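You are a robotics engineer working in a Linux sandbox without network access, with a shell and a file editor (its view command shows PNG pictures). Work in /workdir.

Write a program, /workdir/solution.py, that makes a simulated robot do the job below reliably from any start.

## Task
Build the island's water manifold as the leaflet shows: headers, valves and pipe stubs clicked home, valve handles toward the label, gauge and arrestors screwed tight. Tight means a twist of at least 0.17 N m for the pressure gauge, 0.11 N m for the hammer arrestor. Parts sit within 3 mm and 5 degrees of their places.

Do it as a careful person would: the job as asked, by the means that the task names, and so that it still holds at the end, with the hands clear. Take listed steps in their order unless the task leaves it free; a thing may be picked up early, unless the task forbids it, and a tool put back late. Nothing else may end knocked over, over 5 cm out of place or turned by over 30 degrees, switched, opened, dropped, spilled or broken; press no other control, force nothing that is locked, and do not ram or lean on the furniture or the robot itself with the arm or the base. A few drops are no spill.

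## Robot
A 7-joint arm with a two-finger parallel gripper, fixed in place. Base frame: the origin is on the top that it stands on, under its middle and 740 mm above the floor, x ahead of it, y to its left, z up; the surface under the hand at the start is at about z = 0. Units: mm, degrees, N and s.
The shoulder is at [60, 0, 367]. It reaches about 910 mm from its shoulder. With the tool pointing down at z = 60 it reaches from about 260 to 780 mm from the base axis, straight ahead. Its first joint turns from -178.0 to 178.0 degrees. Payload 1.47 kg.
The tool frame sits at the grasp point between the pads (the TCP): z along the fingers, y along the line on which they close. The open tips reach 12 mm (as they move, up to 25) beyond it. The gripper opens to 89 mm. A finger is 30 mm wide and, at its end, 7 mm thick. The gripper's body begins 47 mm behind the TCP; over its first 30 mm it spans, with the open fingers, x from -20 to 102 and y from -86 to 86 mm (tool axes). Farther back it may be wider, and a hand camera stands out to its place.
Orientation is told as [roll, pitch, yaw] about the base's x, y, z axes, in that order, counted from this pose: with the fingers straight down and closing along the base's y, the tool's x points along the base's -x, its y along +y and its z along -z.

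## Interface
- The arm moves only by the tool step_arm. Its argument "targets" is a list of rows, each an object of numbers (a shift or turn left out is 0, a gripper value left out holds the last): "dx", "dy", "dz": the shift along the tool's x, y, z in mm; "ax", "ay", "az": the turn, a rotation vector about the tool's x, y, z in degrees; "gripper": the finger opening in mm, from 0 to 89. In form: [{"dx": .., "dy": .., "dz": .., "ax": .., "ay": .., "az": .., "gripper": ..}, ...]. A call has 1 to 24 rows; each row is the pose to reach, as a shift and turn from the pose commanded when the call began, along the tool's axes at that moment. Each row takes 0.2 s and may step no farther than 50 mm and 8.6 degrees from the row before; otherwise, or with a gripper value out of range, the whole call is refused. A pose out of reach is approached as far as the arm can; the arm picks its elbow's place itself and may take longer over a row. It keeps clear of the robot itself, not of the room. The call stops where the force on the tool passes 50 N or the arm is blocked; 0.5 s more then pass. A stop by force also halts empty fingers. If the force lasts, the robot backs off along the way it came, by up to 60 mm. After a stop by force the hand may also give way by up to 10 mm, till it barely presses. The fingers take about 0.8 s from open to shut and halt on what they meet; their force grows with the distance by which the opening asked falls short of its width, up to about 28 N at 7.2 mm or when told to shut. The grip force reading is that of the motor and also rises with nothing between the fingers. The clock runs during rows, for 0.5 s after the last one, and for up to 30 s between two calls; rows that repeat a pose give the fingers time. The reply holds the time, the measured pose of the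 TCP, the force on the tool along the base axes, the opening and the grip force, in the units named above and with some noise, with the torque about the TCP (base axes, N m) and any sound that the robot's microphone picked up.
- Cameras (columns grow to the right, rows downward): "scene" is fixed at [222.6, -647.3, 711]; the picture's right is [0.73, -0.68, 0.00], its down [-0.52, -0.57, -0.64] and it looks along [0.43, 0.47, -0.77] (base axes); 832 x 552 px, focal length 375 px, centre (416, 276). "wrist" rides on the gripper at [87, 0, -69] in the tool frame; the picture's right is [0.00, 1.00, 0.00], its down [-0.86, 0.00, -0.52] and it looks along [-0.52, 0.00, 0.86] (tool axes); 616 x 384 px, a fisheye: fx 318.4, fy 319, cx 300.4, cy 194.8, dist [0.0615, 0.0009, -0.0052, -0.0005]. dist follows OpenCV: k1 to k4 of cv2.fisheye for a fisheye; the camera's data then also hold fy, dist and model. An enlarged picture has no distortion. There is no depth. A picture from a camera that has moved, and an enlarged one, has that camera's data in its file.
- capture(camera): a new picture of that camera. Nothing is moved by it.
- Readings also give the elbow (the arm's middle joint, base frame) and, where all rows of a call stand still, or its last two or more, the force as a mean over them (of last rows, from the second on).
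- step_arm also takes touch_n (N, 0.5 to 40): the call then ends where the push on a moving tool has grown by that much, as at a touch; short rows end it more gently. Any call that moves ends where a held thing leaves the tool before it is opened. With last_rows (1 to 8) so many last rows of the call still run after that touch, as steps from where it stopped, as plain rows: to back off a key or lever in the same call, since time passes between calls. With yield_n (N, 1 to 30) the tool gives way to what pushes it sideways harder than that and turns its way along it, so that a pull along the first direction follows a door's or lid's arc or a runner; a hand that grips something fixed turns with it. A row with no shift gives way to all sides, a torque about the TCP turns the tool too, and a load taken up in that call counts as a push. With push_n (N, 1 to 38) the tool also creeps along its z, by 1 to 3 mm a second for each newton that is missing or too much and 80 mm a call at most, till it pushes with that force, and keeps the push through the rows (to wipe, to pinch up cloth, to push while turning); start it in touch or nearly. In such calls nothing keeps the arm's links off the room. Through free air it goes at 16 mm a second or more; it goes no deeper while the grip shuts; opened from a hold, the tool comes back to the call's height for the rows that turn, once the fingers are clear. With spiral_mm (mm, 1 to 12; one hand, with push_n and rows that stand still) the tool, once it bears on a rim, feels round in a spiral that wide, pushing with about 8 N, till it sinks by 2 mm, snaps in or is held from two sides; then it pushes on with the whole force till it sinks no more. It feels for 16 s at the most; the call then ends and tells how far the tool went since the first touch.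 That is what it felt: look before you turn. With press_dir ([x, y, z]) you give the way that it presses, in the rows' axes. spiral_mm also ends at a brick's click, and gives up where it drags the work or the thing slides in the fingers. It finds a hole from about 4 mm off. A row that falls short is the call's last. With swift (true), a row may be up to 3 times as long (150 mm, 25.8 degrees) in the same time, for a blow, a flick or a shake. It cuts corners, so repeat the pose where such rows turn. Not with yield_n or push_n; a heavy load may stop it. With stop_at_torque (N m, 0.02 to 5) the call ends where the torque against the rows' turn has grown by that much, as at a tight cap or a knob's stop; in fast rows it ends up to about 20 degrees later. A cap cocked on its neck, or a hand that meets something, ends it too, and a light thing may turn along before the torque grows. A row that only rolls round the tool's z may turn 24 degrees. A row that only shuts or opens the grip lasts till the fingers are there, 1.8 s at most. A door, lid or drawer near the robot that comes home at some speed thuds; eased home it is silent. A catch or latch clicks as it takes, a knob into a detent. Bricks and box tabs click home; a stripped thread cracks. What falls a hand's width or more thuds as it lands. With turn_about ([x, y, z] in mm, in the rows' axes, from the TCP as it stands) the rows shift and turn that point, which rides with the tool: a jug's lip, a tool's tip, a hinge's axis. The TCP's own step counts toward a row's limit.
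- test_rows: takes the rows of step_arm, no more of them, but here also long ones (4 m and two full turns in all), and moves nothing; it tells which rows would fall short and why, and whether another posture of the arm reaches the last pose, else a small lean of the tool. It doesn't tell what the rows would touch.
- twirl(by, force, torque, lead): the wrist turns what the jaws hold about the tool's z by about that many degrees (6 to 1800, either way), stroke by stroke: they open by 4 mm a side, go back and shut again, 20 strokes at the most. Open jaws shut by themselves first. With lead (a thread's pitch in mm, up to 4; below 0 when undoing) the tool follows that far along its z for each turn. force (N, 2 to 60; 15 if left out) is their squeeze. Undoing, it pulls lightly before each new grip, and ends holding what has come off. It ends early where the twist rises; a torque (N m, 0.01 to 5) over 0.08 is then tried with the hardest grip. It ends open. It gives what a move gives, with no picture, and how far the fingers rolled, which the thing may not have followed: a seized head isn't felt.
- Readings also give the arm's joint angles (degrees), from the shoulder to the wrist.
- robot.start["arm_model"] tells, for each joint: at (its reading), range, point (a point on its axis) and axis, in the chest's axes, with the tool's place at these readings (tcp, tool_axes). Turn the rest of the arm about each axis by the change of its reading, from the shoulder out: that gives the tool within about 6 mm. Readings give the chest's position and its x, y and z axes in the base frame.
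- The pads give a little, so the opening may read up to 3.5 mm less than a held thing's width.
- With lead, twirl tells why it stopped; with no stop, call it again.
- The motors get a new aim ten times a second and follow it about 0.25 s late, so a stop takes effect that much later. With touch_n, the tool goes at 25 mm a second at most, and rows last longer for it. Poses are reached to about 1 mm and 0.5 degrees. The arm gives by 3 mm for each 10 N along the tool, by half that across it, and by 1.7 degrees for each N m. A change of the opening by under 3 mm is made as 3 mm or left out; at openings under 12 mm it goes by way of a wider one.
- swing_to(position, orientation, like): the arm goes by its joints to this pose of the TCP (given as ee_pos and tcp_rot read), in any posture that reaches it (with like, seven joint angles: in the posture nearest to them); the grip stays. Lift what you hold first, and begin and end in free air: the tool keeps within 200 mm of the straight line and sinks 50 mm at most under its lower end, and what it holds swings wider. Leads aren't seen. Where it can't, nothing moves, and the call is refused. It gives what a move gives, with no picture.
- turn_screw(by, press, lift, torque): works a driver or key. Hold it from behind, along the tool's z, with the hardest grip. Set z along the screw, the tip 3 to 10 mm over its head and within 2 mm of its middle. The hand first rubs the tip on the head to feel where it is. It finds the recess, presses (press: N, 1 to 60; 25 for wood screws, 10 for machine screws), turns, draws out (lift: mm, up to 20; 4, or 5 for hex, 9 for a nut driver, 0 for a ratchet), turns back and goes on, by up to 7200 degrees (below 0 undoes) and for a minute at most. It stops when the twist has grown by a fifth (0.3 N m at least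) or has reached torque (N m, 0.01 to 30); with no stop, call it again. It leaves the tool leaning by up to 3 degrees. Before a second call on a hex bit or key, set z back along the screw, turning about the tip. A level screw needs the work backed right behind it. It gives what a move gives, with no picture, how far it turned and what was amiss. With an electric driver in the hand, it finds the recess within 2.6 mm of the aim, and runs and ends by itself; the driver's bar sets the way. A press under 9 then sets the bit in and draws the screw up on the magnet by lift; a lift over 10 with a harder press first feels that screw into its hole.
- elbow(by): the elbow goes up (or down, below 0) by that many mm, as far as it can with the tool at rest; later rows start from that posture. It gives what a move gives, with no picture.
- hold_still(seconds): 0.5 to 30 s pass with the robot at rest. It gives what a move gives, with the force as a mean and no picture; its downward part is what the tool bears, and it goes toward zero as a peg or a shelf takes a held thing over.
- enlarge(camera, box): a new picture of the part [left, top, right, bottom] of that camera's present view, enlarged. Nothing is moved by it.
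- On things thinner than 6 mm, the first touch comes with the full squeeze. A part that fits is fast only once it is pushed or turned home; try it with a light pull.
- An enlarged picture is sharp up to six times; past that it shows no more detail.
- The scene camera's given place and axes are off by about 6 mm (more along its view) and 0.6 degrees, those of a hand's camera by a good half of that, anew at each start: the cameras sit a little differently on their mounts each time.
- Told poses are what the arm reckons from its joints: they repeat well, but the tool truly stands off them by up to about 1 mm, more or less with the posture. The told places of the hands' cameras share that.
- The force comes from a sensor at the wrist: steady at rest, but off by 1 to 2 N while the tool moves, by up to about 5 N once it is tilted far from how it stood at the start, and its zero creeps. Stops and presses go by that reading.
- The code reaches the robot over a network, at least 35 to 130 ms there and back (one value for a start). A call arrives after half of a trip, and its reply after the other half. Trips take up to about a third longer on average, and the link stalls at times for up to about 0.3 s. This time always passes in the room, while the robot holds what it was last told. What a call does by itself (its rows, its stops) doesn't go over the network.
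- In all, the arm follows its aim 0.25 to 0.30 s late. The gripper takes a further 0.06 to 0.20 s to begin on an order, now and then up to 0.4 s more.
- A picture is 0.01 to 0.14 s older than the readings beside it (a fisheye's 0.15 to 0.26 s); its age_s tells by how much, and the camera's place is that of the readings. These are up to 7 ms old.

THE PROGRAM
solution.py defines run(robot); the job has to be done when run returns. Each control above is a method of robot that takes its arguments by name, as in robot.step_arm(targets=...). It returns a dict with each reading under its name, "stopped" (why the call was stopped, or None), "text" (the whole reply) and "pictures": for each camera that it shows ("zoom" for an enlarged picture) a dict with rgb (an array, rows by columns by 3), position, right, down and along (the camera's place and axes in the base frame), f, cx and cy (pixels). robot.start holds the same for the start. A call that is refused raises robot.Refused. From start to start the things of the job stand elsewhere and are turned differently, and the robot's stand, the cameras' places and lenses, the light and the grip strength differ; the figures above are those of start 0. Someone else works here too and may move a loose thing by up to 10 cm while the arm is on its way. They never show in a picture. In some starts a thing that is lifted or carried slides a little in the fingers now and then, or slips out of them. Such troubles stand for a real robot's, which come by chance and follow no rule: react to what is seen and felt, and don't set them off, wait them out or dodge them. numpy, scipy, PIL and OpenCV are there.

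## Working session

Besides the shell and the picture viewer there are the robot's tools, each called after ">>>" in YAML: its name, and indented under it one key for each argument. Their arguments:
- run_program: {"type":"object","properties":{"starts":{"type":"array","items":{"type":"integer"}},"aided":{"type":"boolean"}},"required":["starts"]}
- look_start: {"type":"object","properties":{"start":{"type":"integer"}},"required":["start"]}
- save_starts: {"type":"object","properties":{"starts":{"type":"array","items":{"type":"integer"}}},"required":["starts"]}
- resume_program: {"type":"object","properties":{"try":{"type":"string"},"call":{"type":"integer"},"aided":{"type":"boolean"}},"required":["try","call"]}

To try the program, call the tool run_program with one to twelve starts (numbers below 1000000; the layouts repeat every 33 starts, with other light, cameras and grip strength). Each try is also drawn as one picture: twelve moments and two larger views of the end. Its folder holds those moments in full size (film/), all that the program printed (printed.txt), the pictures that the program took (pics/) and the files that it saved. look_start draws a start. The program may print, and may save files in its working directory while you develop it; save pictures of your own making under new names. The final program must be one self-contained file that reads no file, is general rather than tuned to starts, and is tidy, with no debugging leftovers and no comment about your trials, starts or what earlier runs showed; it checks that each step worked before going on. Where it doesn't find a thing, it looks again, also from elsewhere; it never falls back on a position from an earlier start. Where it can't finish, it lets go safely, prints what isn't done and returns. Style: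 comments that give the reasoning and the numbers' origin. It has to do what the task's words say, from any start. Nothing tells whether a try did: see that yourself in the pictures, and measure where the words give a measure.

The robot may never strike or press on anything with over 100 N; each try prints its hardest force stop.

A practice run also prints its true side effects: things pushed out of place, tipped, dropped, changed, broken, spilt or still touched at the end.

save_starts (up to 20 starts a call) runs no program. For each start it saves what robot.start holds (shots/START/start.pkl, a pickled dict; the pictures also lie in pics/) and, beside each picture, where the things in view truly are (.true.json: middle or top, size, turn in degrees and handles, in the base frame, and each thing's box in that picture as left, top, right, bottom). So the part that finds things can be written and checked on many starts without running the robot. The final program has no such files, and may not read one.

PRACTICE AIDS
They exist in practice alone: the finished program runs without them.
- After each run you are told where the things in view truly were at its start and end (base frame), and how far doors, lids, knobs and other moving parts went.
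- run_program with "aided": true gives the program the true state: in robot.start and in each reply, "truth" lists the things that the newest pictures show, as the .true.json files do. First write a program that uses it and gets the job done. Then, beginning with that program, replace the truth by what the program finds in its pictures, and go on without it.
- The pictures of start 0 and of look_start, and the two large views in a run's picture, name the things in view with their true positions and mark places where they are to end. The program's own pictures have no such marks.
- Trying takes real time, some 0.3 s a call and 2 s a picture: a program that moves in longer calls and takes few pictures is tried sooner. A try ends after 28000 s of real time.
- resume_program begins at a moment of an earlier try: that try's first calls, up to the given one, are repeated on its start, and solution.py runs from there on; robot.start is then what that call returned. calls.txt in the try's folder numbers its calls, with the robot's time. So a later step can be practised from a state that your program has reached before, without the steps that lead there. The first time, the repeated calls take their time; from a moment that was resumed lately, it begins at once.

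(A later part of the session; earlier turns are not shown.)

```bash
cd /workdir && cat dev/channel.py
```

```text
import glob,sys,time
exec(''.join(l for f in sorted(glob.glob('/workdir/src/*.py')) for l in open(f) if '#DBG' not in l))
def world(by,nvalves,nstubs):
    board=Thing(BOARD,pose((255,by,18))@turn(Z,-90),True); things=[board,Thing(LEAFLET,pose((480,by-40,0))@turn(Z,-90))]
    steps=leaflet_steps(board); seats=[s for qs in steps for q in qs for s in q]
    for s in seats:
        if s.kind.name=='valve': nvalves-=1
        if s.kind.name=='stub': nstubs-=1
        if (s.kind.name=='valve' and nvalves<0) or (s.kind.name=='stub' and nstubs<0): continue
        s.part=Thing(s.kind,s.pose,True); things.append(s.part)
    return board,things
if __name__=='__main__':
  by=float(sys.argv[1])
  for kind,nv,ns in [(STUBS['blue'],5,0),(STUBS['blue'],5,1),(STUBS['blue'],5,2),(STUBS['red'],5,3),(STUBS['red'],5,4),(VALVES['blue'],2,0),(VALVES['red'],4,0)]:
    board,things=world(by,nv,ns); out=[]; t=time.time()
    for x in (0,35,70,104,135):
        cell=''
        for y in (1,18) if kind.name=='stub' else (5,):
            rest=kind.rests[1] if kind.name=='stub' else kind.rests[0]
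            th=Thing(kind,board.pose@pose((x,y,0))@turn(Z,90)@rest); sp=Space(things)
            if sp.reachable(th): cell+=' G'
            else:
                d=sp.dragging(th); cell+=f' d{(d[1]@board.pose[:3,0]):.0f}/{angle_between(d[0].tool[:3,2],-Z):.0f}' if d else ' -'
        out.append(f'x{x}:{cell}')
    print(kind,nv,ns,'|',' | '.join(out),f'({time.time()-t:.0f}s)',flush=True)
```

```bash
cd /workdir && cat src/80_job.py
```

```text
# ---------------------------------------------------------------------------------------------
# The job
# ---------------------------------------------------------------------------------------------

# How far each part goes into its seat, how much of that way is free of force, and the height over
# its seat below which it is surely off the rim (measured; a held part's height is known to 3 mm).
FITS = {"header": (21, 8, 16.8), "gauge": (8, 8, 4.7), "arrestor": (8, 8, 4.7), "valve": (20, 6, 13),
        "stub": (20, 16, 9)}
# The twist that counts as tight, and the one aimed at: just short of the thread's end (N m).
TWISTS = {"gauge": (0.17, 0.29), "arrestor": (0.11, 0.19)}
THREAD = 4  # a screwed part sinks by this much
PATIENCE = 12  # setbacks at one seat; a part that slips or is moved costs up to three
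# Push fits take up to about 35 N; a part slides in the grip from some 24 N on; the robot stops at 50 N.
GRIP_PUSH, FIRM_PUSH = 24, 41
# A chamfer takes a part in from about 1.4 mm off, so tries 2.4 mm apart leave no gaps. They go
# mainly across the pads: on the line along which the fingers close, a held part's place is known.
PECKS = [(0, 0), (2.4, 0), (-2.4, 0), (4.8, 0), (-4.8, 0), (1.2, 2.1), (-1.2, -2.1), (-1.2, 2.1), (1.2, -2.1),
         (7.2, 0), (-7.2, 0)]


class Seat:
    """A place for a part, at an offset in the frame of the thing or the seat that carries it."""

    def __init__(self, kind, base, offset):
        self.kind, self.base, self.offset = kind, base, offset
        self.part, self.tried, self.done, self.setbacks = None, False, False, 0
        self.trouble = "the work has not come that far"

    @property
    def bearer(self):
        return self.base.part if isinstance(self.base, Seat) else self.base

    @property
    def pose(self):
        return self.bearer.pose @ self.offset

    @property
    def goals(self):
        """(cost, pose) pairs. A valve swivels when home, so its handle can be turned afterwards."""
        if self.kind.name == "header":
            return [(0, self.pose)]
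        return [((2 + abs(spin) / 120) * (spin != 0 and self.kind.name == "valve"), self.pose @ turn(Z, spin))
                for spin in range(-160, 181, 20)]


def leaflet_steps(board):
    """The leaflet's steps 2 to 5, each as queues of seats; the queues of a step may take turns.

    The gauge comes before the arrestor next to it, which would be in the way of the turning
    fingers, and each row is filled away from its arrestor, so that the hand has the open side.
    The near row's stubs come first: its valves can only be reached across the far row.
    """
    headers = {colour: Seat(HEADERS[colour], board, pose((HEADER_MIDDLE[colour], y, CLIP_FLOOR + TUBE_HEIGHT)))
               for colour, y in ROW.items()}

    def on(colour, kind, x, height):
        return Seat(kind, headers[colour], pose((x - HEADER_MIDDLE[colour], 0, height)) @ turn(Z, -90))

    def in_port(colour, kind, x):
        return on(colour, kind, x, PORT_TOP - FITS[kind.name][0] - kind.corners[:, 2].min())

    valves = {colour: [on(colour, VALVES[colour], x, SPIGOT_TOP + 10) for x in SPIGOTS[colour]] for colour in ROW}
    return [[[seat] for seat in headers.values()],
            [[in_port("blue", GAUGE, PORTS["blue"][0]), in_port("blue", ARRESTOR, PORTS["blue"][1])],
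             [in_port("red", ARRESTOR, PORTS["red"][0])]],
            list(valves.values()),
            [[Seat(STUBS[colour], valve, pose(Z * 50)) for colour in ROW for valve in valves[colour]]]]


class Job(Bench):
    """The building of the manifold."""

    # ----- getting a part to its seat -----

    def loose(self, kind):
        return [thing for thing in self.things if thing.kind is kind and not thing.built]

    def easiest(self, seats):
        """The (seat, part) that can be joined most easily; one that needs a layover if none can at once."""
        pairs = [(seat, thing) for seat in seats for thing in self.loose(seat.kind)]
        if not pairs:
            raise Setback(f"no {seats[0].kind} can be found")
        # One that has fallen onto the board goes first: each part that is built in takes room from the hand.
        pairs = [(seat, thing) for seat, thing in pairs if self.level(thing) and thing.mishaps < 6] or pairs
        best = (np.inf, min(pairs, key=lambda pair: pair[1].mishaps))
        for seat, thing in pairs:
            plan = self.space(thing).transfer(thing, seat.goals)
            cost = plan[0] + 2 * thing.mishaps if plan else np.inf
            best = min(best, (cost, (seat, thing)), key=lambda entry: entry[0])
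            if cost < 1.5:
                break
        return best[1]

    def fetch(self, seat, thing):
        """Takes the part, and is True if it can go to its seat. Else it eases the next try."""
        view = self.inspect(thing)
        space = self.space(thing)
        direct = space.transfer(thing, seat.goals)
        note("plan", thing.kind, thing.place, direct and direct[0], "t", _N[0])  #DBG
        # A plan that costs this much is cramped in more than one way; a layover may open a roomier one.
        if not direct or direct[0] > 5.5:
            plan, places = space.layover(thing, seat.goals) or (None, None)
            note("  layover", plan and (round(plan[0], 1), plan[3][:3, 3]))  #DBG
            if plan and (not direct or plan[0] + 3 < direct[0]):
                thing.mishaps += plan[0] > DEAD_END
                self.pick(thing, plan[1], plan[2], view)
                self.set_down(places)
                return False
        if direct:
            self.pick(thing, direct[1], direct[2], view)
            return True
        self.make_room(thing)
        return False

    def make_room(self, thing):
        """Moves away a loose part that keeps the hand from this one, or nudges this one into the open."""
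        fixed = [other for other in self.others(thing) if other.built or other.kind.name not in FITS]
        space, options = Space(fixed), []
        for grasp in grasps(thing):
            stance = space.stance(thing.pose @ grasp.pose, grasp.width)
            if stance and leaves_room(thing, stance):
                hand = carry(stance.tool, np.vstack(hand_points(stance.opening)))
                blockers = [other for other in self.others(thing) if other not in fixed
                            and min(other.gap(hand + stance.way * out).min() for out in (0, 30, 60)) < 6]
                cost = len(blockers) + (grasp.cost + stance.cost) / 4
                options += [(cost + blocker.mishaps, blocker) for blocker in blockers]
        space = self.space(thing)
        # Between the headers, rolling would only take it from one wall to the other.
        ways = (space.dragging, space.rolling) if self.level(thing) else (space.rolling, space.dragging)
        plan = (thing.mishaps or not options) and (ways[0](thing) or ways[1](thing))
        if plan:
            self.nudge(thing, *plan)
        elif options:
            self.move_aside(min(options, key=lambda entry: entry[0])[1])
        else:
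            raise Setback(f"the hand can't get at the {thing.kind}")

    def nudge(self, thing, stance, stroke, shift):
        """Rolls or drags a part under the fingertips. The next look tells how far it has come."""
        arm = self.arm
        self.travel(stance.joints, 0)
        arm.grip(0)
        arm.settle(shifted(stance.tool, Z * 10))
        arm.rest()
        unloaded = arm.force
        arm.move(shifted(stance.tool, -Z * 3), 1.2, touch_n=3)
        arm.bear_down(unloaded, 7, stance.tool[2, 3] - 5)  # enough for the pads not to skid
        note("  roll", thing.kind, thing.place, stroke, off(stance.tool, arm.tool), arm.force - unloaded)  #DBG
        arm.shift(stroke, 2, touch_n=10)
        note("  rolled", off(stance.tool, arm.tool), arm.force - unloaded)  #DBG
        arm.shift(Z * 5, 0.7)  # slowly, so that it is not set rolling
        arm.shift(Z * LIFT, 15, touch_n=12)
        thing.pose = shifted(thing.pose, shift)

    def move_aside(self, thing):
        view = self.inspect(thing)
        plan, places = self.space(thing).layover(thing, []) or (None, None)
        if not plan:
            thing.mishaps += 1
            raise Setback(f"the {thing.kind} is in the way and can't be moved")
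        self.pick(thing, plan[1], plan[2], view)
        self.set_down(places)

    def feel_in(self, kind, T, unloaded):
        """Lowers the held part toward the tool pose T; on a rim, tries round about. True once it is in.

        It lifts between tries: dragged over a valve's rim, a stub would turn that valve.
        """
        arm = self.arm
        depth, free, entered = FITS[kind.name]
        across = unit(np.cross(T[:3, 1], Z))
        for aside in np.array(PECKS) @ (across, np.cross(Z, across)):
            arm.settle(shifted(T, aside + Z * (depth + 3)))
            arm.move(shifted(T, aside + Z * (depth - free)), 1.2, touch_n=5)
            first = arm.tool  #DBG
            arm.bear_down(unloaded, 13, T[2, 3] + min(depth - free + 1.5, entered - 0.3))
            note("  insert", kind, "of", depth, aside[:2], "F", arm.force - unloaded, (first - T)[:3, 3], off(T, arm.tool), "tilt", angle_between(T[:3, 2], -Z))  #DBG
            self.still_held()
            height = arm.tool[2, 3] - T[2, 3]
            if height < entered:
                return True
            if kind.name in TWISTS:
                entered = max(entered, height - 3.5)  # a thread's way in is short; the rim as felt is the better guide
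            arm.ease_off(unloaded)
            arm.shift(Z * 4, 4)
        return False

    def insert(self, seat):
        """Puts the held part into its seat, pushes it in as far as the grip allows, and lets go."""
        arm, thing = self.arm, self.held
        depth, seat.tried = FITS[thing.kind.name][0], True
        for _ in range(2):
            # From this high, the camera sees the part's end clear of the seat.
            goal, stance, T = self.bring(seat.goals, depth + 35, seat.bearer)
            arm.settle(shifted(T, Z * (depth + 8)))
            arm.rest()
            unloaded, snaps = arm.force, arm.snaps
            if self.feel_in(thing.kind, T, unloaded):
                break
        else:
            raise Setback(f"the {thing.kind} does not find its way in")
        met = arm.bear_down(unloaded, 8 if thing.kind.name in TWISTS else GRIP_PUSH, T[2, 3] - 8)
        note("  pushed", off(T, arm.tool), arm.force - unloaded, arm.snaps - snaps)  #DBG
        if arm.snaps == snaps and arm.force[2] - unloaded[2] < 2.5:
            raise Setback(f"the {thing.kind} has gone past its seat")
        arm.ease_off(unloaded)
        # The height can deceive, where the part has slid in the fingers; on a rim it would topple.
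        if arm.snaps == snaps and thing.kind.name != "header" and not arm.caught():
            raise Setback(f"the {thing.kind} stands on the rim of its seat")
        # A valve's gripping end resists for the last 11 to 15 mm; its other end slides on freely.
        if thing.kind.name == "valve" and arm.snaps == snaps and met < T[2, 3] + 7:
            arm.shift(Z * depth, 3, touch_n=15)
            if not arm.stopped:
                self.hold = self.hold @ END_OVER_END
                raise Setback(f"the {thing.kind} is upside down")
        self.let_go(stance)
        # It is in its seat, at whatever turn about its axis it was brought.
        thing.pose, thing.built, thing.clicked = goal, True, arm.snaps > snaps
        seat.part = thing

    # ----- making it fast -----

    def press(self, thing):
        """Presses a part home with the fingertips, which can't slip as a grip does. True at a click."""
        arm, kind = self.arm, thing.kind
        # A header is pressed on the spigot that stands between its two clips. A valve snaps only
        # when it stands straight, so the fingers are spread to bear on its rim on all sides.
        along = SPIGOTS[kind.colour][0] - HEADER_MIDDLE[kind.colour] if kind.name == "header" else 0
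        opening, slope = (13, 2) if kind.name == "valve" else (0, 6)
        stance = self.space(thing).pressing(carry(thing.pose, (along, 0, kind.corners[:, 2].max())), opening,
                                            [(tilt, tilt / slope) for tilt in (0, 8, 16, 24)], thing.mishaps)
        if not stance:
            raise Setback(f"no room to press the {kind} home")
        self.travel(stance.joints, opening)
        arm.grip(opening)
        arm.settle(shifted(stance.tool, Z * (FITS[kind.name][0] + 6)))
        arm.rest()
        unloaded, snaps, lowest = arm.force, arm.snaps, stance.tool[2, 3] - 3
        arm.move(shifted(stance.tool, -Z * 4), 1.5, touch_n=4)
        proud = arm.tool[2, 3] - stance.tool[2, 3]
        note("  touch", off(stance.tool, arm.tool), arm.force - unloaded, "tilt", angle_between(stance.tool[:3, 2], -Z), "w", arm.width)  #DBG
        if arm.snaps == snaps:
            arm.bear_down(unloaded, FIRM_PUSH, lowest)
        # One that stands proud and hasn't clicked is cocked on its seat.
        for radius in (1.5, 3):
            if arm.snaps == snaps and proud > 2 and arm.tool[2, 3] > lowest and not arm.stopped:
                arm.rock(radius)
                note("  rocked", radius, off(stance.tool, arm.tool), arm.force - unloaded)  #DBG
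        note("  pressed", off(stance.tool, arm.tool), arm.force - unloaded, arm.snaps - snaps)  #DBG
        arm.ease_off(unloaded)
        arm.move(stance.above, 10)
        return arm.snaps > snaps

    def tighten(self, thing):
        """Screws a part in by strokes till the wrist feels the twist that is aimed at."""
        arm = self.arm
        needed, aim = TWISTS[thing.kind.name]
        width, holds = HOLDS[thing.kind.name]
        plan = self.space(thing).stroke(frame(thing.place, Z, X) @ slanted(0, holds[0][1], 0, width, 1), width)
        if not plan:
            raise Setback(f"no room to turn the {thing.kind}")
        T, joints, span = plan
        self.travel(joints, width + 10)
        arm.grip(width + 10)
        arm.settle(shifted(T, Z * 24))
        arm.settle(T)
        note("  turning", thing.kind, span, arm.joints.round())  #DBG
        total, held_back, careful = 0, 0, 0
        # The thread takes three turns; twice that many mean that it has not caught.
        while total < 2200:
            arm.rest()
            unloaded, zero = arm.force, arm.torque[2]
            arm.grip(0)
            if abs(arm.width - width) > 4:
                arm.grip(width + 10)
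                raise Setback(f"the {thing.kind} is not between the fingers")
            start, turned, twist = arm.tool, 0, 0
            while turned < span - 4 and twist < aim:
                before = turned
                if careful:
                    arm.roll(3, 3.1)
                else:
                    arm.roll(span - turned, 12, 1.2 * (turned == 0), stop_at_torque=0.9 * needed + 0.02)
                turned = (rotation_vector(inverse(start) @ arm.tool)[2] + 30) % 360 - 30
                twist = arm.torque[2] - zero
                # A stop by torque comes late and backs off, so the end is felt for in small steps.
                careful = 8 if arm.stopped or twist > 0.6 * needed else max(0, careful - 1)
                held_back += twist > 1.3 * needed
                note("  stroke", round(total + turned), twist, "F", arm.force - unloaded, "z", arm.tool[2, 3] - T[2, 3])  #DBG
                if "blocked" in str(arm.stopped) or held_back > 12 or turned < before - 30:
                    break
            total += max(turned, 20)
            if twist >= aim or held_back > 12:
                arm.roll(-1.7 * twist, 3)  # the arm is wound up by 1.7 degrees per N m
                arm.grip(width + 10)
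                arm.shift(Z * 45, 8, touch_n=12)
                thing.pose = shifted(thing.pose, -Z * THREAD)
                return
            # A tool that turns off the part's axis is pushed aside, by 6.7 N for each mm.
            swing = (turn(-Z, turned) - np.eye(4))[:2, :2]
            if turned > 50:
                offset = np.linalg.solve(swing, (arm.force - unloaded)[:2] / 6.7)
                T = shifted(T, np.r_[np.clip(-0.6 * offset, -1, 1), 0])
            arm.grip(width + 10)
            arm.roll(-turned, 23)
            arm.move(T)
        arm.shift(Z * 45, 8, touch_n=12)
        raise Setback(f"the {thing.kind} turns without getting tight")

    def measure(self, thing):
        """Looks at a built-in part from close by. Returns its pose as seen, or None if it isn't there."""
        kind, T = thing.kind, thing.pose
        others = neighbours(self.others(thing), kind, T)
        views = []
        for look in range(3):
            # Each look is from elsewhere, and after a mishap all of them are.
            bearing = azimuth(T[:3, 0]) + (90 if kind.name == "header" else 20) + 120 * look + 50 * thing.mishaps
            distance = 150 + kind.radius / 2 + 35 * ((look + thing.mishaps) % 3)
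            views.append(self.go_and_look(thing.place, distance, kind.radius + 15, bearing=bearing))
            fitted, met = refit_built(views, kind, T, others)
            note("  measure", kind, len(views), met, off(T, fitted))  #DBG
            record("measure", self.arm, views, kind, T, others, fitted, met)  #DBG
            # One view leaves the depth open; it will do where it shows all as expected.
            expected = np.linalg.norm((fitted - T)[:3, 3]) < 3.5 and kind.name != "header"
            if met > CONFIRMED and (expected or len(views) > 1):
                return fitted
        return None

    def swivel(self, thing, wanted, closing=None):
        """Grips a part in its seat, and turns it by this angle, or by as much of it as there is room for."""
        arm, space, width = self.arm, self.space(thing), HOLDS[thing.kind.name][0]
        for angle in np.clip(wanted, [-100, -50, -20], [100, 50, 20]):
            stance = space.swivel(thing, angle, closing)
            if stance:
                break
        else:
            raise Setback(f"no room to grip the {thing.kind} in its seat")
        self.travel(stance.joints, stance.opening)
        arm.grip(stance.opening)
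        arm.settle(shifted(stance.tool, stance.way * 30))
        arm.settle(stance.tool)
        arm.grip(0)
        note("  swivel", angle, "tilt", angle_between(stance.tool[:3, 2], -Z), "w", arm.width, arm.force)  #DBG
        start = arm.tool
        if abs(arm.width - width) < 4:
            spins = np.linspace(0, angle, int(abs(angle) / 6) + 2)[1:]
            arm.step([inverse(arm.aim) @ turn(Z, spin, thing.place) @ arm.aim for spin in spins])
        thing.pose = thing.pose @ turn(Z, rotation_vector(arm.tool @ inverse(start))[2])
        arm.grip(stance.opening)
        arm.shift(stance.way * LIFT, 8, touch_n=12)

    def aim_handle(self, seat, seen):
        """Turns a valve, which has just been seen, till its handle points to the label."""
        thing = seat.part
        for _ in range(7):
            if seen is None:
                thing.mishaps += 1
                raise Setback(f"the handle of the {thing.kind} can't be made out")
            spin = (azimuth(seen[:3, 0]) - azimuth(seat.pose[:3, 0]) + 180) % 360 - 180
            thing.pose = seat.pose @ turn(Z, spin)
            note("  spin", spin)  #DBG
            # Half of the 5 degrees that are allowed is left for the error of the pictures.
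            if abs(spin) < 2.5:
                return
            self.swivel(thing, -spin)
            seen = self.measure(thing)
        raise Setback(f"the handle of the {thing.kind} does not come round to the label")

    def set_upright(self, seat, seen):
        """Straightens a stub, which has just been seen, by closing the fingers on it where it should be."""
        # Its middle, which has to be within 3 mm, is off by half as much as its top.
        for tolerance in (2.5, 3, 4.5):
            if seen is None:
                break
            lean = (seen[:3, 3] + 40 * seen[:3, 2] * np.sign(seen[2, 2]) - seat.pose[:3, 3]) * (1, 1, 0)
            note("  lean", lean)  #DBG
            if np.linalg.norm(lean) < tolerance:
                return
            self.swivel(seat.part, 0, unit(lean))
            seen = self.measure(seat.part)
        raise Setback(f"the {seat.kind} does not stand upright")

    def make_fast(self, seat):
        """Checks that the part is in its seat, and clicks it home or screws it tight."""
        thing, name = seat.part, seat.kind.name
        if name not in TWISTS and not thing.clicked:
            thing.clicked, thing.presses = self.press(thing), thing.presses + 1
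        seen = self.measure(thing)
        shift = None if seen is None else (seen - thing.pose)[:3, 3]
        # 4.5 mm are the 3 that are allowed, and the error of the pictures.
        if seen is None or np.linalg.norm(shift[:2]) > 4.5 or (abs(shift[2]) > 6 and name in TWISTS):
            if thing.clicked:
                raise Setback(f"the {thing.kind} has clicked, but does not show in its seat")
            seat.part, thing.built = None, False
            if seen is None:
                self.forget(thing)
            else:
                thing.pose = seen
            raise Setback(f"the {thing.kind} has not stayed in its seat")
        if name in TWISTS:
            self.tighten(thing)
        elif not thing.clicked:
            if thing.presses % 2 == 0:
                # It has to come out again; a valve or a stub to be tried with its other end.
                seat.part, thing.built = None, False
                thing.pose = seen @ END_OVER_END if thing.kind.two_ended else seen
            raise Setback(f"the {thing.kind} does not click home")
        elif name == "header":
            # The clips fix all but its place along them.
            thing.pose = seat.pose @ pose(X * carry(inverse(seat.pose), seen[:3, 3])[0])
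        elif name == "valve":
            self.aim_handle(seat, seen)
        else:
            self.set_upright(seat, seen)
            self.aim_handle(seat.base, self.measure(seat.bearer))  # the stub may have turned its valve
        seat.done = True

    # ----- the whole -----

    def reclaim(self, seat):
        """Looks whether a part that has got lost is in its seat after all, or lies on it."""
        thing = Thing(seat.kind, shifted(seat.pose, Z * 6 * (seat.setbacks // 2 % 3)))
        thing.mishaps = int(seat.setbacks)
        self.things.append(thing)  # the hand keeps clear of it meanwhile
        try:
            seen = self.measure(thing)
        finally:
            self.things.remove(thing)
        if seen is not None:
            self.things.append(thing)
            thing.pose, thing.built = seen, np.linalg.norm((seen - seat.pose)[:2, 3]) < 3
            if thing.built:
                turned = seen if thing.kind.two_ended else seat.pose
                seat.part, thing.pose = thing, pose(seat.pose[:3, 3], turned[:3, :3])

    def advance(self, seats):
        """Does the next thing toward filling one of these seats."""
        seat, thing = seats[0], None
        try:
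            for seat in seats:
                if seat.tried and not seat.part and self.missing(seat.kind):
                    self.reclaim(seat)
            seat = next((seat for seat in seats if seat.part), seats[0])
            if not seat.part:
                self.restock(KINDS if self.traces else [seat.kind for seat in seats if not self.loose(seat.kind)])
                seat, thing = self.easiest(seats)
                # A part that lies loose in or across the seat has to go first.
                room = Thing(seat.kind, seat.pose)
                thing = next((other for other in self.things if not other.built and other.kind.name in FITS
                              and room.gap(other.points).min() < 10), thing)
                if not (self.fetch(seat, thing) if thing.kind is seat.kind else self.move_aside(thing)):
                    seat.setbacks, seat.trouble = seat.setbacks + 0.5, "no way to its seat was found"
                    return
                self.insert(seat)
            self.make_fast(seat)
            note("DONE", seat.kind, "t", _N[0], "cpu", time.process_time())  #DBG
        except (Setback, self.arm.robot.Refused) as setback:
            note("SETBACK", seat.kind, setback, "t", _N[0])  #DBG
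            seat.setbacks += 1
            seat.trouble = setback
            if thing or seat.part:
                (thing or seat.part).mishaps += 1
            self.recover()

    def build(self, steps):
        """Works through the steps in their order. A seat is given up after so many setbacks."""
        for queues in steps:
            while True:
                waiting = [[seat for seat in queue if not seat.done and seat.setbacks < PATIENCE
                            and (not isinstance(seat.base, Seat) or seat.base.done)] for queue in queues]
                seats = [queue[0] for queue in waiting if queue]
                if not seats:
                    break
                pickle.dump(self.snapshot(steps), open(f"state_{_N[0]:.1f}.pkl", "wb"))  #DBG
                self.advance(seats)

    def stand_back(self):
        """Takes the open hand well away from the work."""
        self.recover()
        with contextlib.suppress(Setback, self.arm.robot.Refused):  # it is clear of everything already
            self.go_and_look(self.board[:3, 3], 450)

    def snapshot(self, steps):  #DBG
        seats = [s for qs in steps for q in qs for s in q]  #DBG
        return dict(cams={c.name: (c.mount, c.grey) for c in (self.arm.wrist, self.arm.scene)}, traces=self.traces, things=[(KINDS.index(t.kind), t.pose, t.built, t.clicked) for t in self.things],  #DBG
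                    seats=[(s.part and self.things.index(s.part), s.done) for s in seats])  #DBG


@guarded  #DBG
def run(robot):
    job = Job(robot)
    for height in (520, 570, 470):
        try:
            job.survey(height)
            break
        except (Setback, robot.Refused) as setback:
            note("SETBACK survey", setback)  #DBG
            trouble = setback
    else:
        print(f"Nothing is done: {trouble}.")
        return
    steps = leaflet_steps(job.things[0])
    seats = [seat for queues in steps for queue in queues for seat in queue]
    try:
        job.build(steps)
        # The hand has worked close by the stubs and their valves' handles, so each is looked at once more.
        for seat in seats:
            seat.done &= seat.kind.name != "stub"
        job.build(steps)
    except Exception as error:  # whatever it is, the hand still has to let go and get clear
        note(traceback.format_exc())  #DBG
        print(f"The work is broken off: {error!r}.")
    job.stand_back()
    for seat in seats:
        if not seat.done:
            print(f"Not done: one {seat.kind} ({seat.trouble}).")
    if all(seat.done for seat in seats):
        print("The manifold is built.")
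```

```bash
cd /workdir && cat src/70_bench.py src/45_grasps.py
```

```text
# ---------------------------------------------------------------------------------------------
# Keeping track of the things on the bench, and moving them
# ---------------------------------------------------------------------------------------------

CONFIRMED = 0.5  # the share of its outline that has to show where a thing is thought to be
OVER_ALL = 300  # the leaflet, the tallest thing, is 265 mm high
# Six looks from 520 mm cover the bench; in the board's frame.
SURVEY = [(-400, -110), (-400, 230), (0, 230), (400, 230), (400, -110), (0, 0)]


class Bench:
    """What is known of the bench, and the handling of its parts."""

    def __init__(self, robot):
        self.arm = Arm(robot)
        self.things = []
        self.held, self.hold = None, None  # the part in the fingers, and its pose in the tool's frame
        self.traces = []  # the places at which things were lost from sight
        self.phantoms = []  # and those things
        self.scene_usable = True

    @property
    def board(self):
        return self.things[0].pose

    def others(self, thing):
        return [other for other in self.things if other is not thing]

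    def space(self, without=None):
        """The obstacles. Till the leaflet has been found, the arm stays above its height."""
        seen = any(thing.kind is LEAFLET for thing in self.things)
        return Space(self.others(without or self.held), 0 if seen else OVER_ALL)

    def missing(self, kind):
        return kind.count - sum(thing.kind is kind for thing in self.things)

    def travel(self, joints, opening=89):
        """Swings to a posture. Empty fingers go no wider than the opening for which there is room there."""
        arm = self.arm
        opening = max(20, min(opening, arm.width))
        if not self.held and abs(arm.width - opening) > 3:
            arm.grip(opening)
        load = carry(self.hold, self.held.kind.points[::4]) if self.held else np.zeros((0, 3))
        route = self.space().route(arm.joints, joints, arm.width, load)
        if route is None:
            raise NoWay("no clear way for the arm")
        arm.follow(route, self.held is not None)

    def go_and_look(self, point, distance, radius=None, **wishes):
        """A view of a point from above; of all round it, unless a radius is given."""
        arm, space = self.arm, self.space()
        for further in (0, 70, 150):
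            for joints in itertools.islice(space.lookouts(point, distance + further, arm.joints, **wishes), 2):
                with contextlib.suppress(NoWay):
                    self.travel(joints)
                    if arm.width < 85:
                        arm.grip(89)
                    return arm.look(point, radius) if radius else arm.look()
        raise Setback("no place to look from")

    # ----- finding things -----

    def survey(self, height):
        """Finds the board, calibrates the camera on it, and finds all the rest, looking from this height."""
        arm, views, self.things = self.arm, [], []
        arm.shift(Z * max(0, OVER_ALL + 60 - arm.tool[2, 3]))
        arm.raise_elbow()
        # A glimpse of the board's corner can pass for the whole, the wrong way round, with a merit of 1.2.
        for bearing, least in ((0, 1.35), (-35, 1.35), (35, LIKELY)):
            views.append(self.go_and_look(heading(bearing) * 340, height, roll=bearing - 90))
            views = self.balanced(arm.wrist, views)
            self.things = locate(views, BOARD, [], 1, least)
            if self.things:
                break
        else:
            raise Setback("the board is nowhere to be seen")
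        # With the hand this high, the fixed camera has a free view of the board.
        afar = [arm.look_from_afar(carry(self.board, X * x), radius)
                for x, radius in ((0, 380), (-100, 150), (100, 150))]
        views = self.balanced(arm.wrist, views + list(self.views_of_bench(SURVEY[:-1], height)))
        self.adjust_wrist_camera(views)
        for view in views:
            view.strike_out(self.things)
        self.add_missing(views)
        if self.missing(LEAFLET):
            raise Setback("the leaflet, which the arm has to keep clear of, is nowhere to be seen")
        # Only close views from several sides tell the camera's place from its turn.
        along, close = azimuth(self.board[:3, 0]), []
        for side, roll in ((0, 90), (90, 0), (180, 270), (90, 180)):
            with contextlib.suppress(Setback):  # any of them can be done without
                close.append(self.go_and_look(self.board[:3, 3], 260, 200, bearing=along + side, roll=along + roll))
        self.adjust_wrist_camera(views + close)
        self.review(views + close, self.things)
        self.adjust_scene_camera(self.balanced(arm.scene, afar))
        self.restock(KINDS)
        note("board", self.board[:3, 3], azimuth(self.board[:3, 0]), "grey", (arm.wrist.grey * 100).round(), (arm.scene.grey * 100).round())  #DBG
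        pickle.dump([(KINDS.index(t.kind), t.pose) for t in self.things], open("things.pkl", "wb"))  #DBG

    def views_of_bench(self, places, height=520):
        places = [carry(self.board, (*place, -BOARD_TOP)) for place in places]
        if np.linalg.norm(places[-1] - self.arm.tool[:3, 3]) < np.linalg.norm(places[0] - self.arm.tool[:3, 3]):
            places.reverse()
        for place in places:
            with contextlib.suppress(Setback):  # the other looks overlap this one
                yield self.go_and_look(place, height, roll=azimuth(place - SHOULDER) - 90)

    @staticmethod
    def balanced(camera, views):
        """The same views with the colour cast that they show taken out."""
        camera.grey = bench_grey([view.picture["rgb"] for view in views[:1 if camera.name == "scene" else None]])
        out = [camera.view(view.picture, view.carrier, view.hiders) for view in views]  #DBG
        for a, b in zip(out, views): a.state = b.state  #DBG
        return out  #DBG
        return [camera.view(view.picture, view.carrier, view.hiders) for view in views]

    def adjust_wrist_camera(self, views):
        """Its seat is off by some 3.5 mm and 0.35 degrees; the bench is level and near z = 0."""
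        board = self.things[0]
        level = frame((*board.place[:2], BOARD_TOP), Z, board.pose[:3, 0])
        board.pose, self.arm.wrist.mount, met = calibrate(
            views, level, [thing.body for thing in self.others(board)], (3.5, 0.35), (10, 10, 0.3, 3))
        note("calibrated", met, self.arm.wrist.mount[:3, 3], rotation_vector(self.arm.wrist.mount) * 10, board.place)  #DBG
        board.built = True
        if met < CONFIRMED:
            raise Setback("the board does not show clearly")

    def adjust_scene_camera(self, views):
        """Its seat is off by some 6 mm and 0.6 degrees; the board's place is known by now."""
        others = [thing.body for thing in self.things[1:]]
        # From afar that is as much as a clip's width, and the board's edges pass for each other;
        # so its patches of colour are matched first.
        shifts = [views[0].pose[:3, :2] @ shift for shift in itertools.product(range(-40, 41, 4), repeat=2)]
        shift = max(shifts, key=lambda shift: likeness(views, BOARD, shifted(self.board, -shift))[0])
        _, self.arm.scene.mount, met = calibrate(views, self.board, others, (8, 0.6), [0.01] * 4, shift)
        note("scene", met, self.arm.scene.mount[:3, 3], rotation_vector(self.arm.scene.mount) * 10)  #DBG
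        record("scene", self.arm, views, BOARD, self.board, others, self.board, met)  #DBG
        self.scene_usable = met > 0.7  # a sound fit has 0.8 and more, one on the wrong edges under 0.6

    def add_missing(self, views, least=LIKELY):
        for kind in KINDS:
            if self.missing(kind):
                found = locate(views, kind, self.things, self.missing(kind), least, self.phantoms)
                note("found", kind, len(found), "of", self.missing(kind), *[t.place.round() for t in found])  #DBG
                self.things += found

    def level(self, thing):
        """The height of what lies under a loose thing: the board or the bench."""
        return BOARD_TOP if over_board(self.board, thing.place) else 0

    def confirm(self, views, thing):
        """Refines a loose thing's pose. False if it should show in the views but doesn't, None if hidden."""
        others = neighbours(self.others(thing), thing.kind, thing.pose)
        shares = [in_view(view, thing, others) for view in views]
        ranked = sorted(zip(shares, views),
                        key=lambda entry: np.linalg.norm(entry[1].eye - thing.place) / (entry[0] + 0.01))
        useful = [view for share, view in ranked if share > 0.35][:3]
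        if not useful:
            return None
        T, met = refit(useful, thing, others, self.level(thing))
        note("  confirm", thing.kind, thing.place, met, max(shares), off(thing.pose, T), to="fits.txt")  #DBG
        record("confirm", self.arm, useful, thing.kind, thing.pose, others, T, met)  #DBG
        # The gauge's dark case hardly shows on a dark bench. Where a thing is gone, 0.2 shows at most.
        if met >= (0.35 if thing.kind is GAUGE else CONFIRMED):
            thing.pose = T
            return True
        return False if max(shares) > 0.6 else None

    def forget(self, thing):
        note("lost sight of", thing.kind, thing.place)  #DBG
        self.things.remove(thing)
        self.phantoms.append(thing)
        self.traces.append(thing.place * (1, 1, 0))

    def review(self, views, things):
        """Brings these things up to date, and forgets those that are no longer where they were."""
        for thing in [thing for thing in things if not thing.built]:
            if self.confirm(views, thing) is False and thing.kind is not LEAFLET:
                self.forget(thing)

    def restock(self, kinds):
        """Looks for things of these kinds that are missing: where they were lost, then all over."""
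        def looks():
            while self.traces:
                place = self.traces.pop()
                yield self.go_and_look(place, 380)
                yield self.go_and_look(place, 300, bearing=azimuth(place - SHOULDER) + 100)
            yield from self.views_of_bench(SURVEY)

        views, more = [], looks()
        while any(self.missing(kind) for kind in kinds):
            view = next(more, None)
            if view is None:
                # What is left may lie in shadow: take a poorer match, to be checked from close by.
                self.add_missing(views, 0.9)
                break
            self.review([view], [thing for thing in self.things if np.linalg.norm(thing.place - view.eye) < 560])
            view.strike_out(self.things)
            views.append(view)
            self.add_missing(views[-2:])
        self.traces.clear()

    def inspect(self, thing):
        """Looks over a part and its surroundings. Returns the view."""
        view = self.go_and_look(thing.place, 180 + thing.kind.radius)
        reach = 140 + thing.kind.radius  # of the hand, round the part's middle
        self.review([view], [other for other in self.things
                             if np.linalg.norm(other.place - thing.place) < reach + other.kind.radius])
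        if self.traces:
            raise Setback("something is no longer where it was")
        return view

    # ----- taking and setting down -----

    def pick(self, thing, grasp, stance, overview):
        """Takes a part and lifts it clear."""
        arm, planned = self.arm, thing.pose
        # The camera looks through between the fingers.
        roomy = stance.opening < 50 and self.space(thing).hand_cost(stance.above, 50, 0 * Z) == 0
        self.travel(stance.joints, 50 if roomy else stance.opening)
        view = arm.look(thing.place, thing.kind.radius + 25)
        if self.confirm([view], thing) is False:
            self.forget(thing)
            raise Setback(f"the {thing.kind} is no longer where it was")
        alone = thing.pose
        if np.linalg.norm(alone[:3, 3] - planned[:3, 3]) < 3:
            self.confirm([view, overview], thing)
        note("  pick", thing.kind, thing.place, "alone", off(planned, alone), "both", off(planned, thing.pose))  #DBG
        # The plan moves with the part over the bench, but keeps its height and its slant.
        lengthwise = 2 if abs(planned[2, 2]) < 0.9 else 0
        yaw = 0 if thing.kind.round and lengthwise == 0 else (
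            azimuth(thing.pose[:3, lengthwise]) - azimuth(planned[:3, lengthwise]) + 180) % 360 - 180
        shift = (thing.place - planned[:3, 3]) * (1, 1, 0)
        if np.linalg.norm(shift) > 5 or abs(yaw) > 6:  # more than the open fingers have to spare
            raise Setback(f"the {thing.kind} has shifted")
        thing.pose = pose(shift) @ turn(Z, yaw, planned[:3, 3]) @ planned
        T = thing.pose @ grasp.pose
        exit_shifts = self.space(thing).way_out(thing, T, grasp.width)
        if exit_shifts is None:
            raise Setback(f"the {thing.kind} is stuck under the robot's plate")
        arm.grip(stance.opening)
        arm.settle(shifted(T, stance.way * 32))
        arm.move(T, 2.5, touch_n=5)
        if arm.miss(T) > 3:
            raise Setback(f"the fingers met something on their way to the {thing.kind}")
        aim = carry(inverse(arm.tool), T[:3, 3])
        arm.grip(0)
        note("  gripped", arm.width, "of", grasp.width, "aim", aim, "F", arm.force, "tilt", angle_between(T[:3, 2], -Z), "open", stance.opening)  #DBG
        # The pads give, so the opening may read up to 3.5 mm under the part's width.
        if not grasp.width - 4 < arm.width < grasp.width + 2:
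            if arm.empty:
                self.forget(thing)
            arm.grip(stance.opening)
            raise Setback(f"the fingers did not close on the {thing.kind}")
        # Closing has drawn the part into the middle between the fingers.
        self.held, self.hold = thing, pose(aim * (1, 0, 1)) @ inverse(grasp.pose)
        for shift in exit_shifts:
            arm.move(shifted(T, shift), 4, touch_n=15)
        arm.move(shifted(T, sum(exit_shifts[-1:]) + Z * 30), 5, touch_n=20)
        if arm.stopped and not arm.empty:
            arm.move(T, 3, touch_n=5)
            self.let_go(stance)
            raise Setback(f"the {thing.kind} does not come free")
        self.still_held()
        arm.move(shifted(T, sum(exit_shifts[-1:]) * (1 - Z) + stance.way * LIFT), 20)

    def still_held(self):
        if self.arm.empty:
            raise Setback("the part slipped out of the fingers")

    def sight(self, base, point):
        """How far a fixed thing lies off its supposed place near this point, as the hand now sees it.

        The arm's reckoning is off by up to 1 mm, and differently in each posture.
        """
        self.held.pose = self.arm.tool @ self.hold
        view = self.arm.look(point, np.clip(0.6 * base.kind.radius, 45, 200))
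        others = neighbours(self.others(base), base.kind, base.pose)
        freedoms = [(X, None, 1.2), (Y, None, 1.2), (Z, None, 0.3)]
        fitted, met = fit([view], base.kind.solids, base.pose, freedoms, 4, others)
        note("  sight", base.kind, met, off(base.pose, fitted))  #DBG
        record("sight", self.arm, [view], base.kind, base.pose, others, fitted, met)  #DBG
        return (fitted - base.pose)[:3, 3] * (met > CONFIRMED)

    def check_hold(self, drift, at_seat):
        """Measures how the part sits in the fingers, in which it may have slid or tipped.

        drift is how far the seat lies off its supposed place, by the arm's present reckoning.
        """
        self.still_held()
        arm, kind = self.arm, self.held.kind
        middle = carry(arm.tool, self.hold[:3, 3])
        views = [arm.look(middle, min(kind.radius + 12, 110))]
        _N[1] = _N[2]  #DBG
        if self.scene_usable and at_seat:  # it was calibrated on the board, and is 5 mm off elsewhere
            views.append(arm.look_from_afar(middle, kind.radius + 20))
            views[1].pose = shifted(views[1].pose, drift)
        _N[2] = (_N[1] or []) + (_N[2] or []); _N[3] = drift  #DBG
        T = arm.tool @ self.hold
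        others = neighbours(self.others(self.held), kind, T)
        fitted = refit_held(views, kind, T, arm.width, others)
        record("hold", arm, views, kind, T, others, fitted, 0)  #DBG
        if fitted is None:
            raise Setback(f"the {kind} can't be made out in the fingers")
        self.hold = inverse(arm.tool) @ fitted

    def bring(self, goals, height, base):
        """Carries the held part to this height over the best goal, which lies on the base, if any.

        Returns that goal, the stance, and the pose of the tool that takes the part there.
        """
        width, drift = self.arm.width, np.zeros(3)
        for looked in (False, True):
            self.still_held()
            put = self.space().put(Grasp(inverse(self.hold), round(width), 0), goals, self.arm.joints)
            if put is None:
                raise Setback(f"the {self.held.kind} can't be put there as it is held")
            _, goal, stance = put
            if self.arm.miss(stance.above) > 60 + LIFT * looked:
                self.travel(stance.joints)
                looked = False
            if not looked:
                self.arm.settle(shifted(stance.tool, Z * height))
                if base:
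                    drift = self.sight(base, goal[:3, 3] - Z * (30 + 20 * (base.kind.name == "valve")))
                self.check_hold(drift, base is not None)
            # The goal stays unless the part has slid so far that another is better.
            goals = [(cost - 2 * (T is goal), T) for cost, T in goals]
        return goal, stance, shifted(goal, drift) @ inverse(self.hold)

    def let_go(self, stance):
        """Opens the fingers and draws the hand back."""
        self.held.pose = self.arm.tool @ self.hold
        self.held = None
        self.arm.grip(stance.opening)
        self.arm.shift(stance.way * 20, 4, touch_n=12)
        self.arm.shift(stance.way * (LIFT - 20), 15, touch_n=12)

    def set_down(self, goals):
        """Sets the held part down on the bench, gently, at one of these goals."""
        thing = self.held
        # If it has slid in the grip, the fingers may reach the bench first; it then drops the last bit.
        goals = [(cost + drop / 2, shifted(T, Z * drop)) for cost, T in goals for drop in (0, 3, 9)]
        _, stance, T = self.bring(goals, 35, None)
        self.arm.settle(shifted(T, Z * 20))
        self.arm.move(shifted(T, -Z * 1.5), 2, touch_n=4)
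        note("  set down", thing.kind, T[:3, 3], "short by", self.arm.tool[2, 3] - T[2, 3], self.arm.force)  #DBG
        self.let_go(stance)
        thing.pose = at_rest(thing.kind, thing.pose, 0)

    def give_up_held(self):
        """The held part has left the fingers; it is to be looked for from here."""
        self.held.pose = self.arm.tool @ self.hold
        self.forget(self.held)
        self.held = None

    def recover(self):
        """After a setback: frees the hand of what it holds, and gets it clear."""
        arm = self.arm
        if self.held and arm.empty:
            self.give_up_held()
        if self.held:
            try:
                # A part that sticks in its seat comes out, or slides from the fingers, within 45 N.
                clear = shifted(arm.aim, Z * 40)
                for _ in range(3):
                    if arm.miss(clear) > 3:
                        arm.move(clear, 5, touch_n=15)
                space = self.space()
                self.set_down([(0, T) for spot in space.free_spots(arm.tool[:3, 3])
                               for T in space.perches(self.held.kind, spot)])
            except (Setback, arm.robot.Refused):
                note("  recover:", traceback.format_exc().splitlines()[-1])  #DBG
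                # With no better place in reach, it is lowered till it touches what is under it.
                if not arm.empty:
                    arm.shift(-Z * arm.tool[2, 3], 3, touch_n=4)
                    arm.grip(arm.width + 10)
                self.give_up_held()
        if arm.tool[2, 3] < 200:
            arm.shift(unit(Z - arm.tool[:3, 1] * arm.tool[2, 1]) * min(LIFT, 200 - arm.tool[2, 3]), 6, touch_n=15)

# ---------------------------------------------------------------------------------------------
# Grasps
# ---------------------------------------------------------------------------------------------

class Grasp:
    """The tool's pose in a thing's frame, the width that it closes on, and how poor a hold it is."""

    def __init__(self, T, width, cost):
        self.pose, self.width, self.cost = T, width, cost


# Holds on round parts: the tool's slant from the part's axis, the height of the fingertips'
# middle on that axis, and a cost. A lying part has to be stood up, so its best holds slant by
# 50 to 60 degrees: the hand then clears both the bench and the header. On a valve the fingers
# stay on the cuff, over the handle.
HOLDS = {
    "valve": (26.3, [(0, 12, 0), (25, 15, 0.3), (40, 18, 0.8), (50, 19.5, 0.3), (60, 21, 0), (70, 22.5, 0.3),
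                     (90, 23.5, 0.5)]),
    "stub": (16, [(0, 27, 0), (20, 25, 0.2), (35, 22, 0.4), (50, 18, 0.6), (60, 12, 0.8), (90, 0, 1)]),
    "arrestor": (25, [(0, 29, 0), (25, 26, 0.2), (40, 12, 0.5), (50, 5, 0), (50, 22, 0.4), (60, 8, 0.1),
                      (60, 24, 0.5), (60, -10, 0.5), (70, 10, 0.5), (90, 5, 0.5), (90, 28, 1), (90, -12, 1),
                      (115, 8, 1), (130, 8, 1), (180, -14, 1)]),
    "gauge": (50.8, [(0, 13, 0), (20, 11, 0.1), (35, 10, 0.2), (50, 10, 0.4), (65, 11, 0.7), (90, 12, 1),
                     (120, 12, 0.5), (130, 11, 0.5), (150, 10, 0.5), (180, 8, 0.5)]),
}


def slanted(slant, height, depth, width, flip):
    """A hold on a cylinder about z, from its +x side; the tips' middle is depth past the axis."""
    tip = turn(Y, slant) @ frame((0, 0, 0), -Z, flip * X)
    return pose((-depth, 0, height)) @ tip @ pose(-Z * fingertip(width))


def round_grasps(kind, T):
    """Holds from all sides of a round part; of one that lies, only those from above."""
    width, holds = HOLDS[kind.name]
    ends = (UPRIGHT, END_OVER_END) if kind.two_ended else (UPRIGHT,)
    holds = list(itertools.product(ends, holds, (1, -1)))
    if abs(T[2, 2]) > 0.9:
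        return [Grasp(end @ turn(Z, side) @ slanted(slant, height, 1.5 if slant % 180 else 0, width, flip), width, cost)
                for end, (slant, height, cost), flip in holds for side in range(0, 360 if slant % 180 else 180, 18)]
    # A part on the board may jut out over its edge, where the fingers can go deeper.
    found, floors = [], (0, BOARD_TOP) if carry(T, kind.corners)[:, 2].min() > BOARD_TOP - 4 else (0,)

    def add(end, side, hold, width, cost, spare):
        """Draws the hold back, by spare at most, till the fingers stay 2.2 mm over what lies under them."""
        turned = end @ turn(Z, azimuth((T @ end)[2, :3]) + side)
        tips = np.vstack([solid.corners for opening in (width, width + 8) for solid in finger_shapes(opening)])
        for floor in floors:
            back = max(0, floor + 2.2 - carry(T @ turned @ hold, tips)[:, 2].min()) / (T @ turned)[2, 0]
            if back < spare:
                found.append(Grasp(turned @ pose(X * back) @ hold, width, cost + 2 * ramp(back / spare, 0.5, 1)))

    for (end, (slant, height, cost), flip), side in itertools.product(holds, (0, -10, 10, -20, 20, -30, 30)):
        # The lower corner of a tip, 15 mm from its middle, has to pass the axis by 2 mm.
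        spare = 2 + 15 * abs(np.cos(np.radians(slant)))
        add(end, side, slanted(slant, height, 4, width, flip), width, cost + abs(side) / 30, spare)
    if kind.two_ended:
        # One that lies along a wall, or far out, can still be taken by its two ends.
        length = np.ptp(kind.corners[:, 2])
        for side, aside, flip in itertools.product(range(-48, 49, 8), (0, -7, 7, -12, 12), (1, -1)):
            hold = frame((fingertip(length) - 8, aside, 0), -X, flip * Y)
            add(UPRIGHT, side, hold, length, length / 60 + abs(aside) / 15 + abs(side) / 60, width / 2 + 1)
    return found


@functools.cache
def header_grasps(kind):
    """Holds on the tube. Its weight and its two clips both have their middle near x = 5."""
    found = []
    for x, roll, pitch, flip in itertools.product(
            (5, -6, -18, 18, 30, 41, 55, -35), (0, -20, 20, -38, 38, -52, 52, -62, 62, -75, 75, -90, 90),
            (0, -20, 20, -35, 35), (1, -1)):
        hold = turn(X, roll) @ turn(Y, -90) @ slanted(90 + pitch, -x, 6 if roll % 90 == 0 else 3, 28.4, flip)
        # The camera can't make out what comes nearer than 45 mm.
        near = np.linalg.norm(kind.points - carry(hold, CAMERA[:3, 3]), axis=1).min()
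        found.append(Grasp(hold, 28.4, abs(x - 5) / 30 + abs(pitch) / 40 + abs(roll) / 50 + ramp(near, 45, 25)))
    return found


def grasps(thing):
    """The grasps of a thing that come from above, the firmest first.

    After mishaps with the thing their order is stirred, so that a poor grasp is not tried for ever.
    """
    kind, T = thing.kind, thing.pose
    found, stir = [], np.random.default_rng(thing.mishaps)
    for grasp in header_grasps(kind) if kind.name == "header" else round_grasps(kind, T):
        tilt = angle_between((T @ grasp.pose)[:3, 2], -Z)
        if tilt < 62:
            cost = grasp.cost + ramp(tilt, 42, 62) + min(thing.mishaps, 2) * stir.random()
            found.append(Grasp(grasp.pose, grasp.width, cost))
    return sorted(found, key=lambda grasp: grasp.cost)
```

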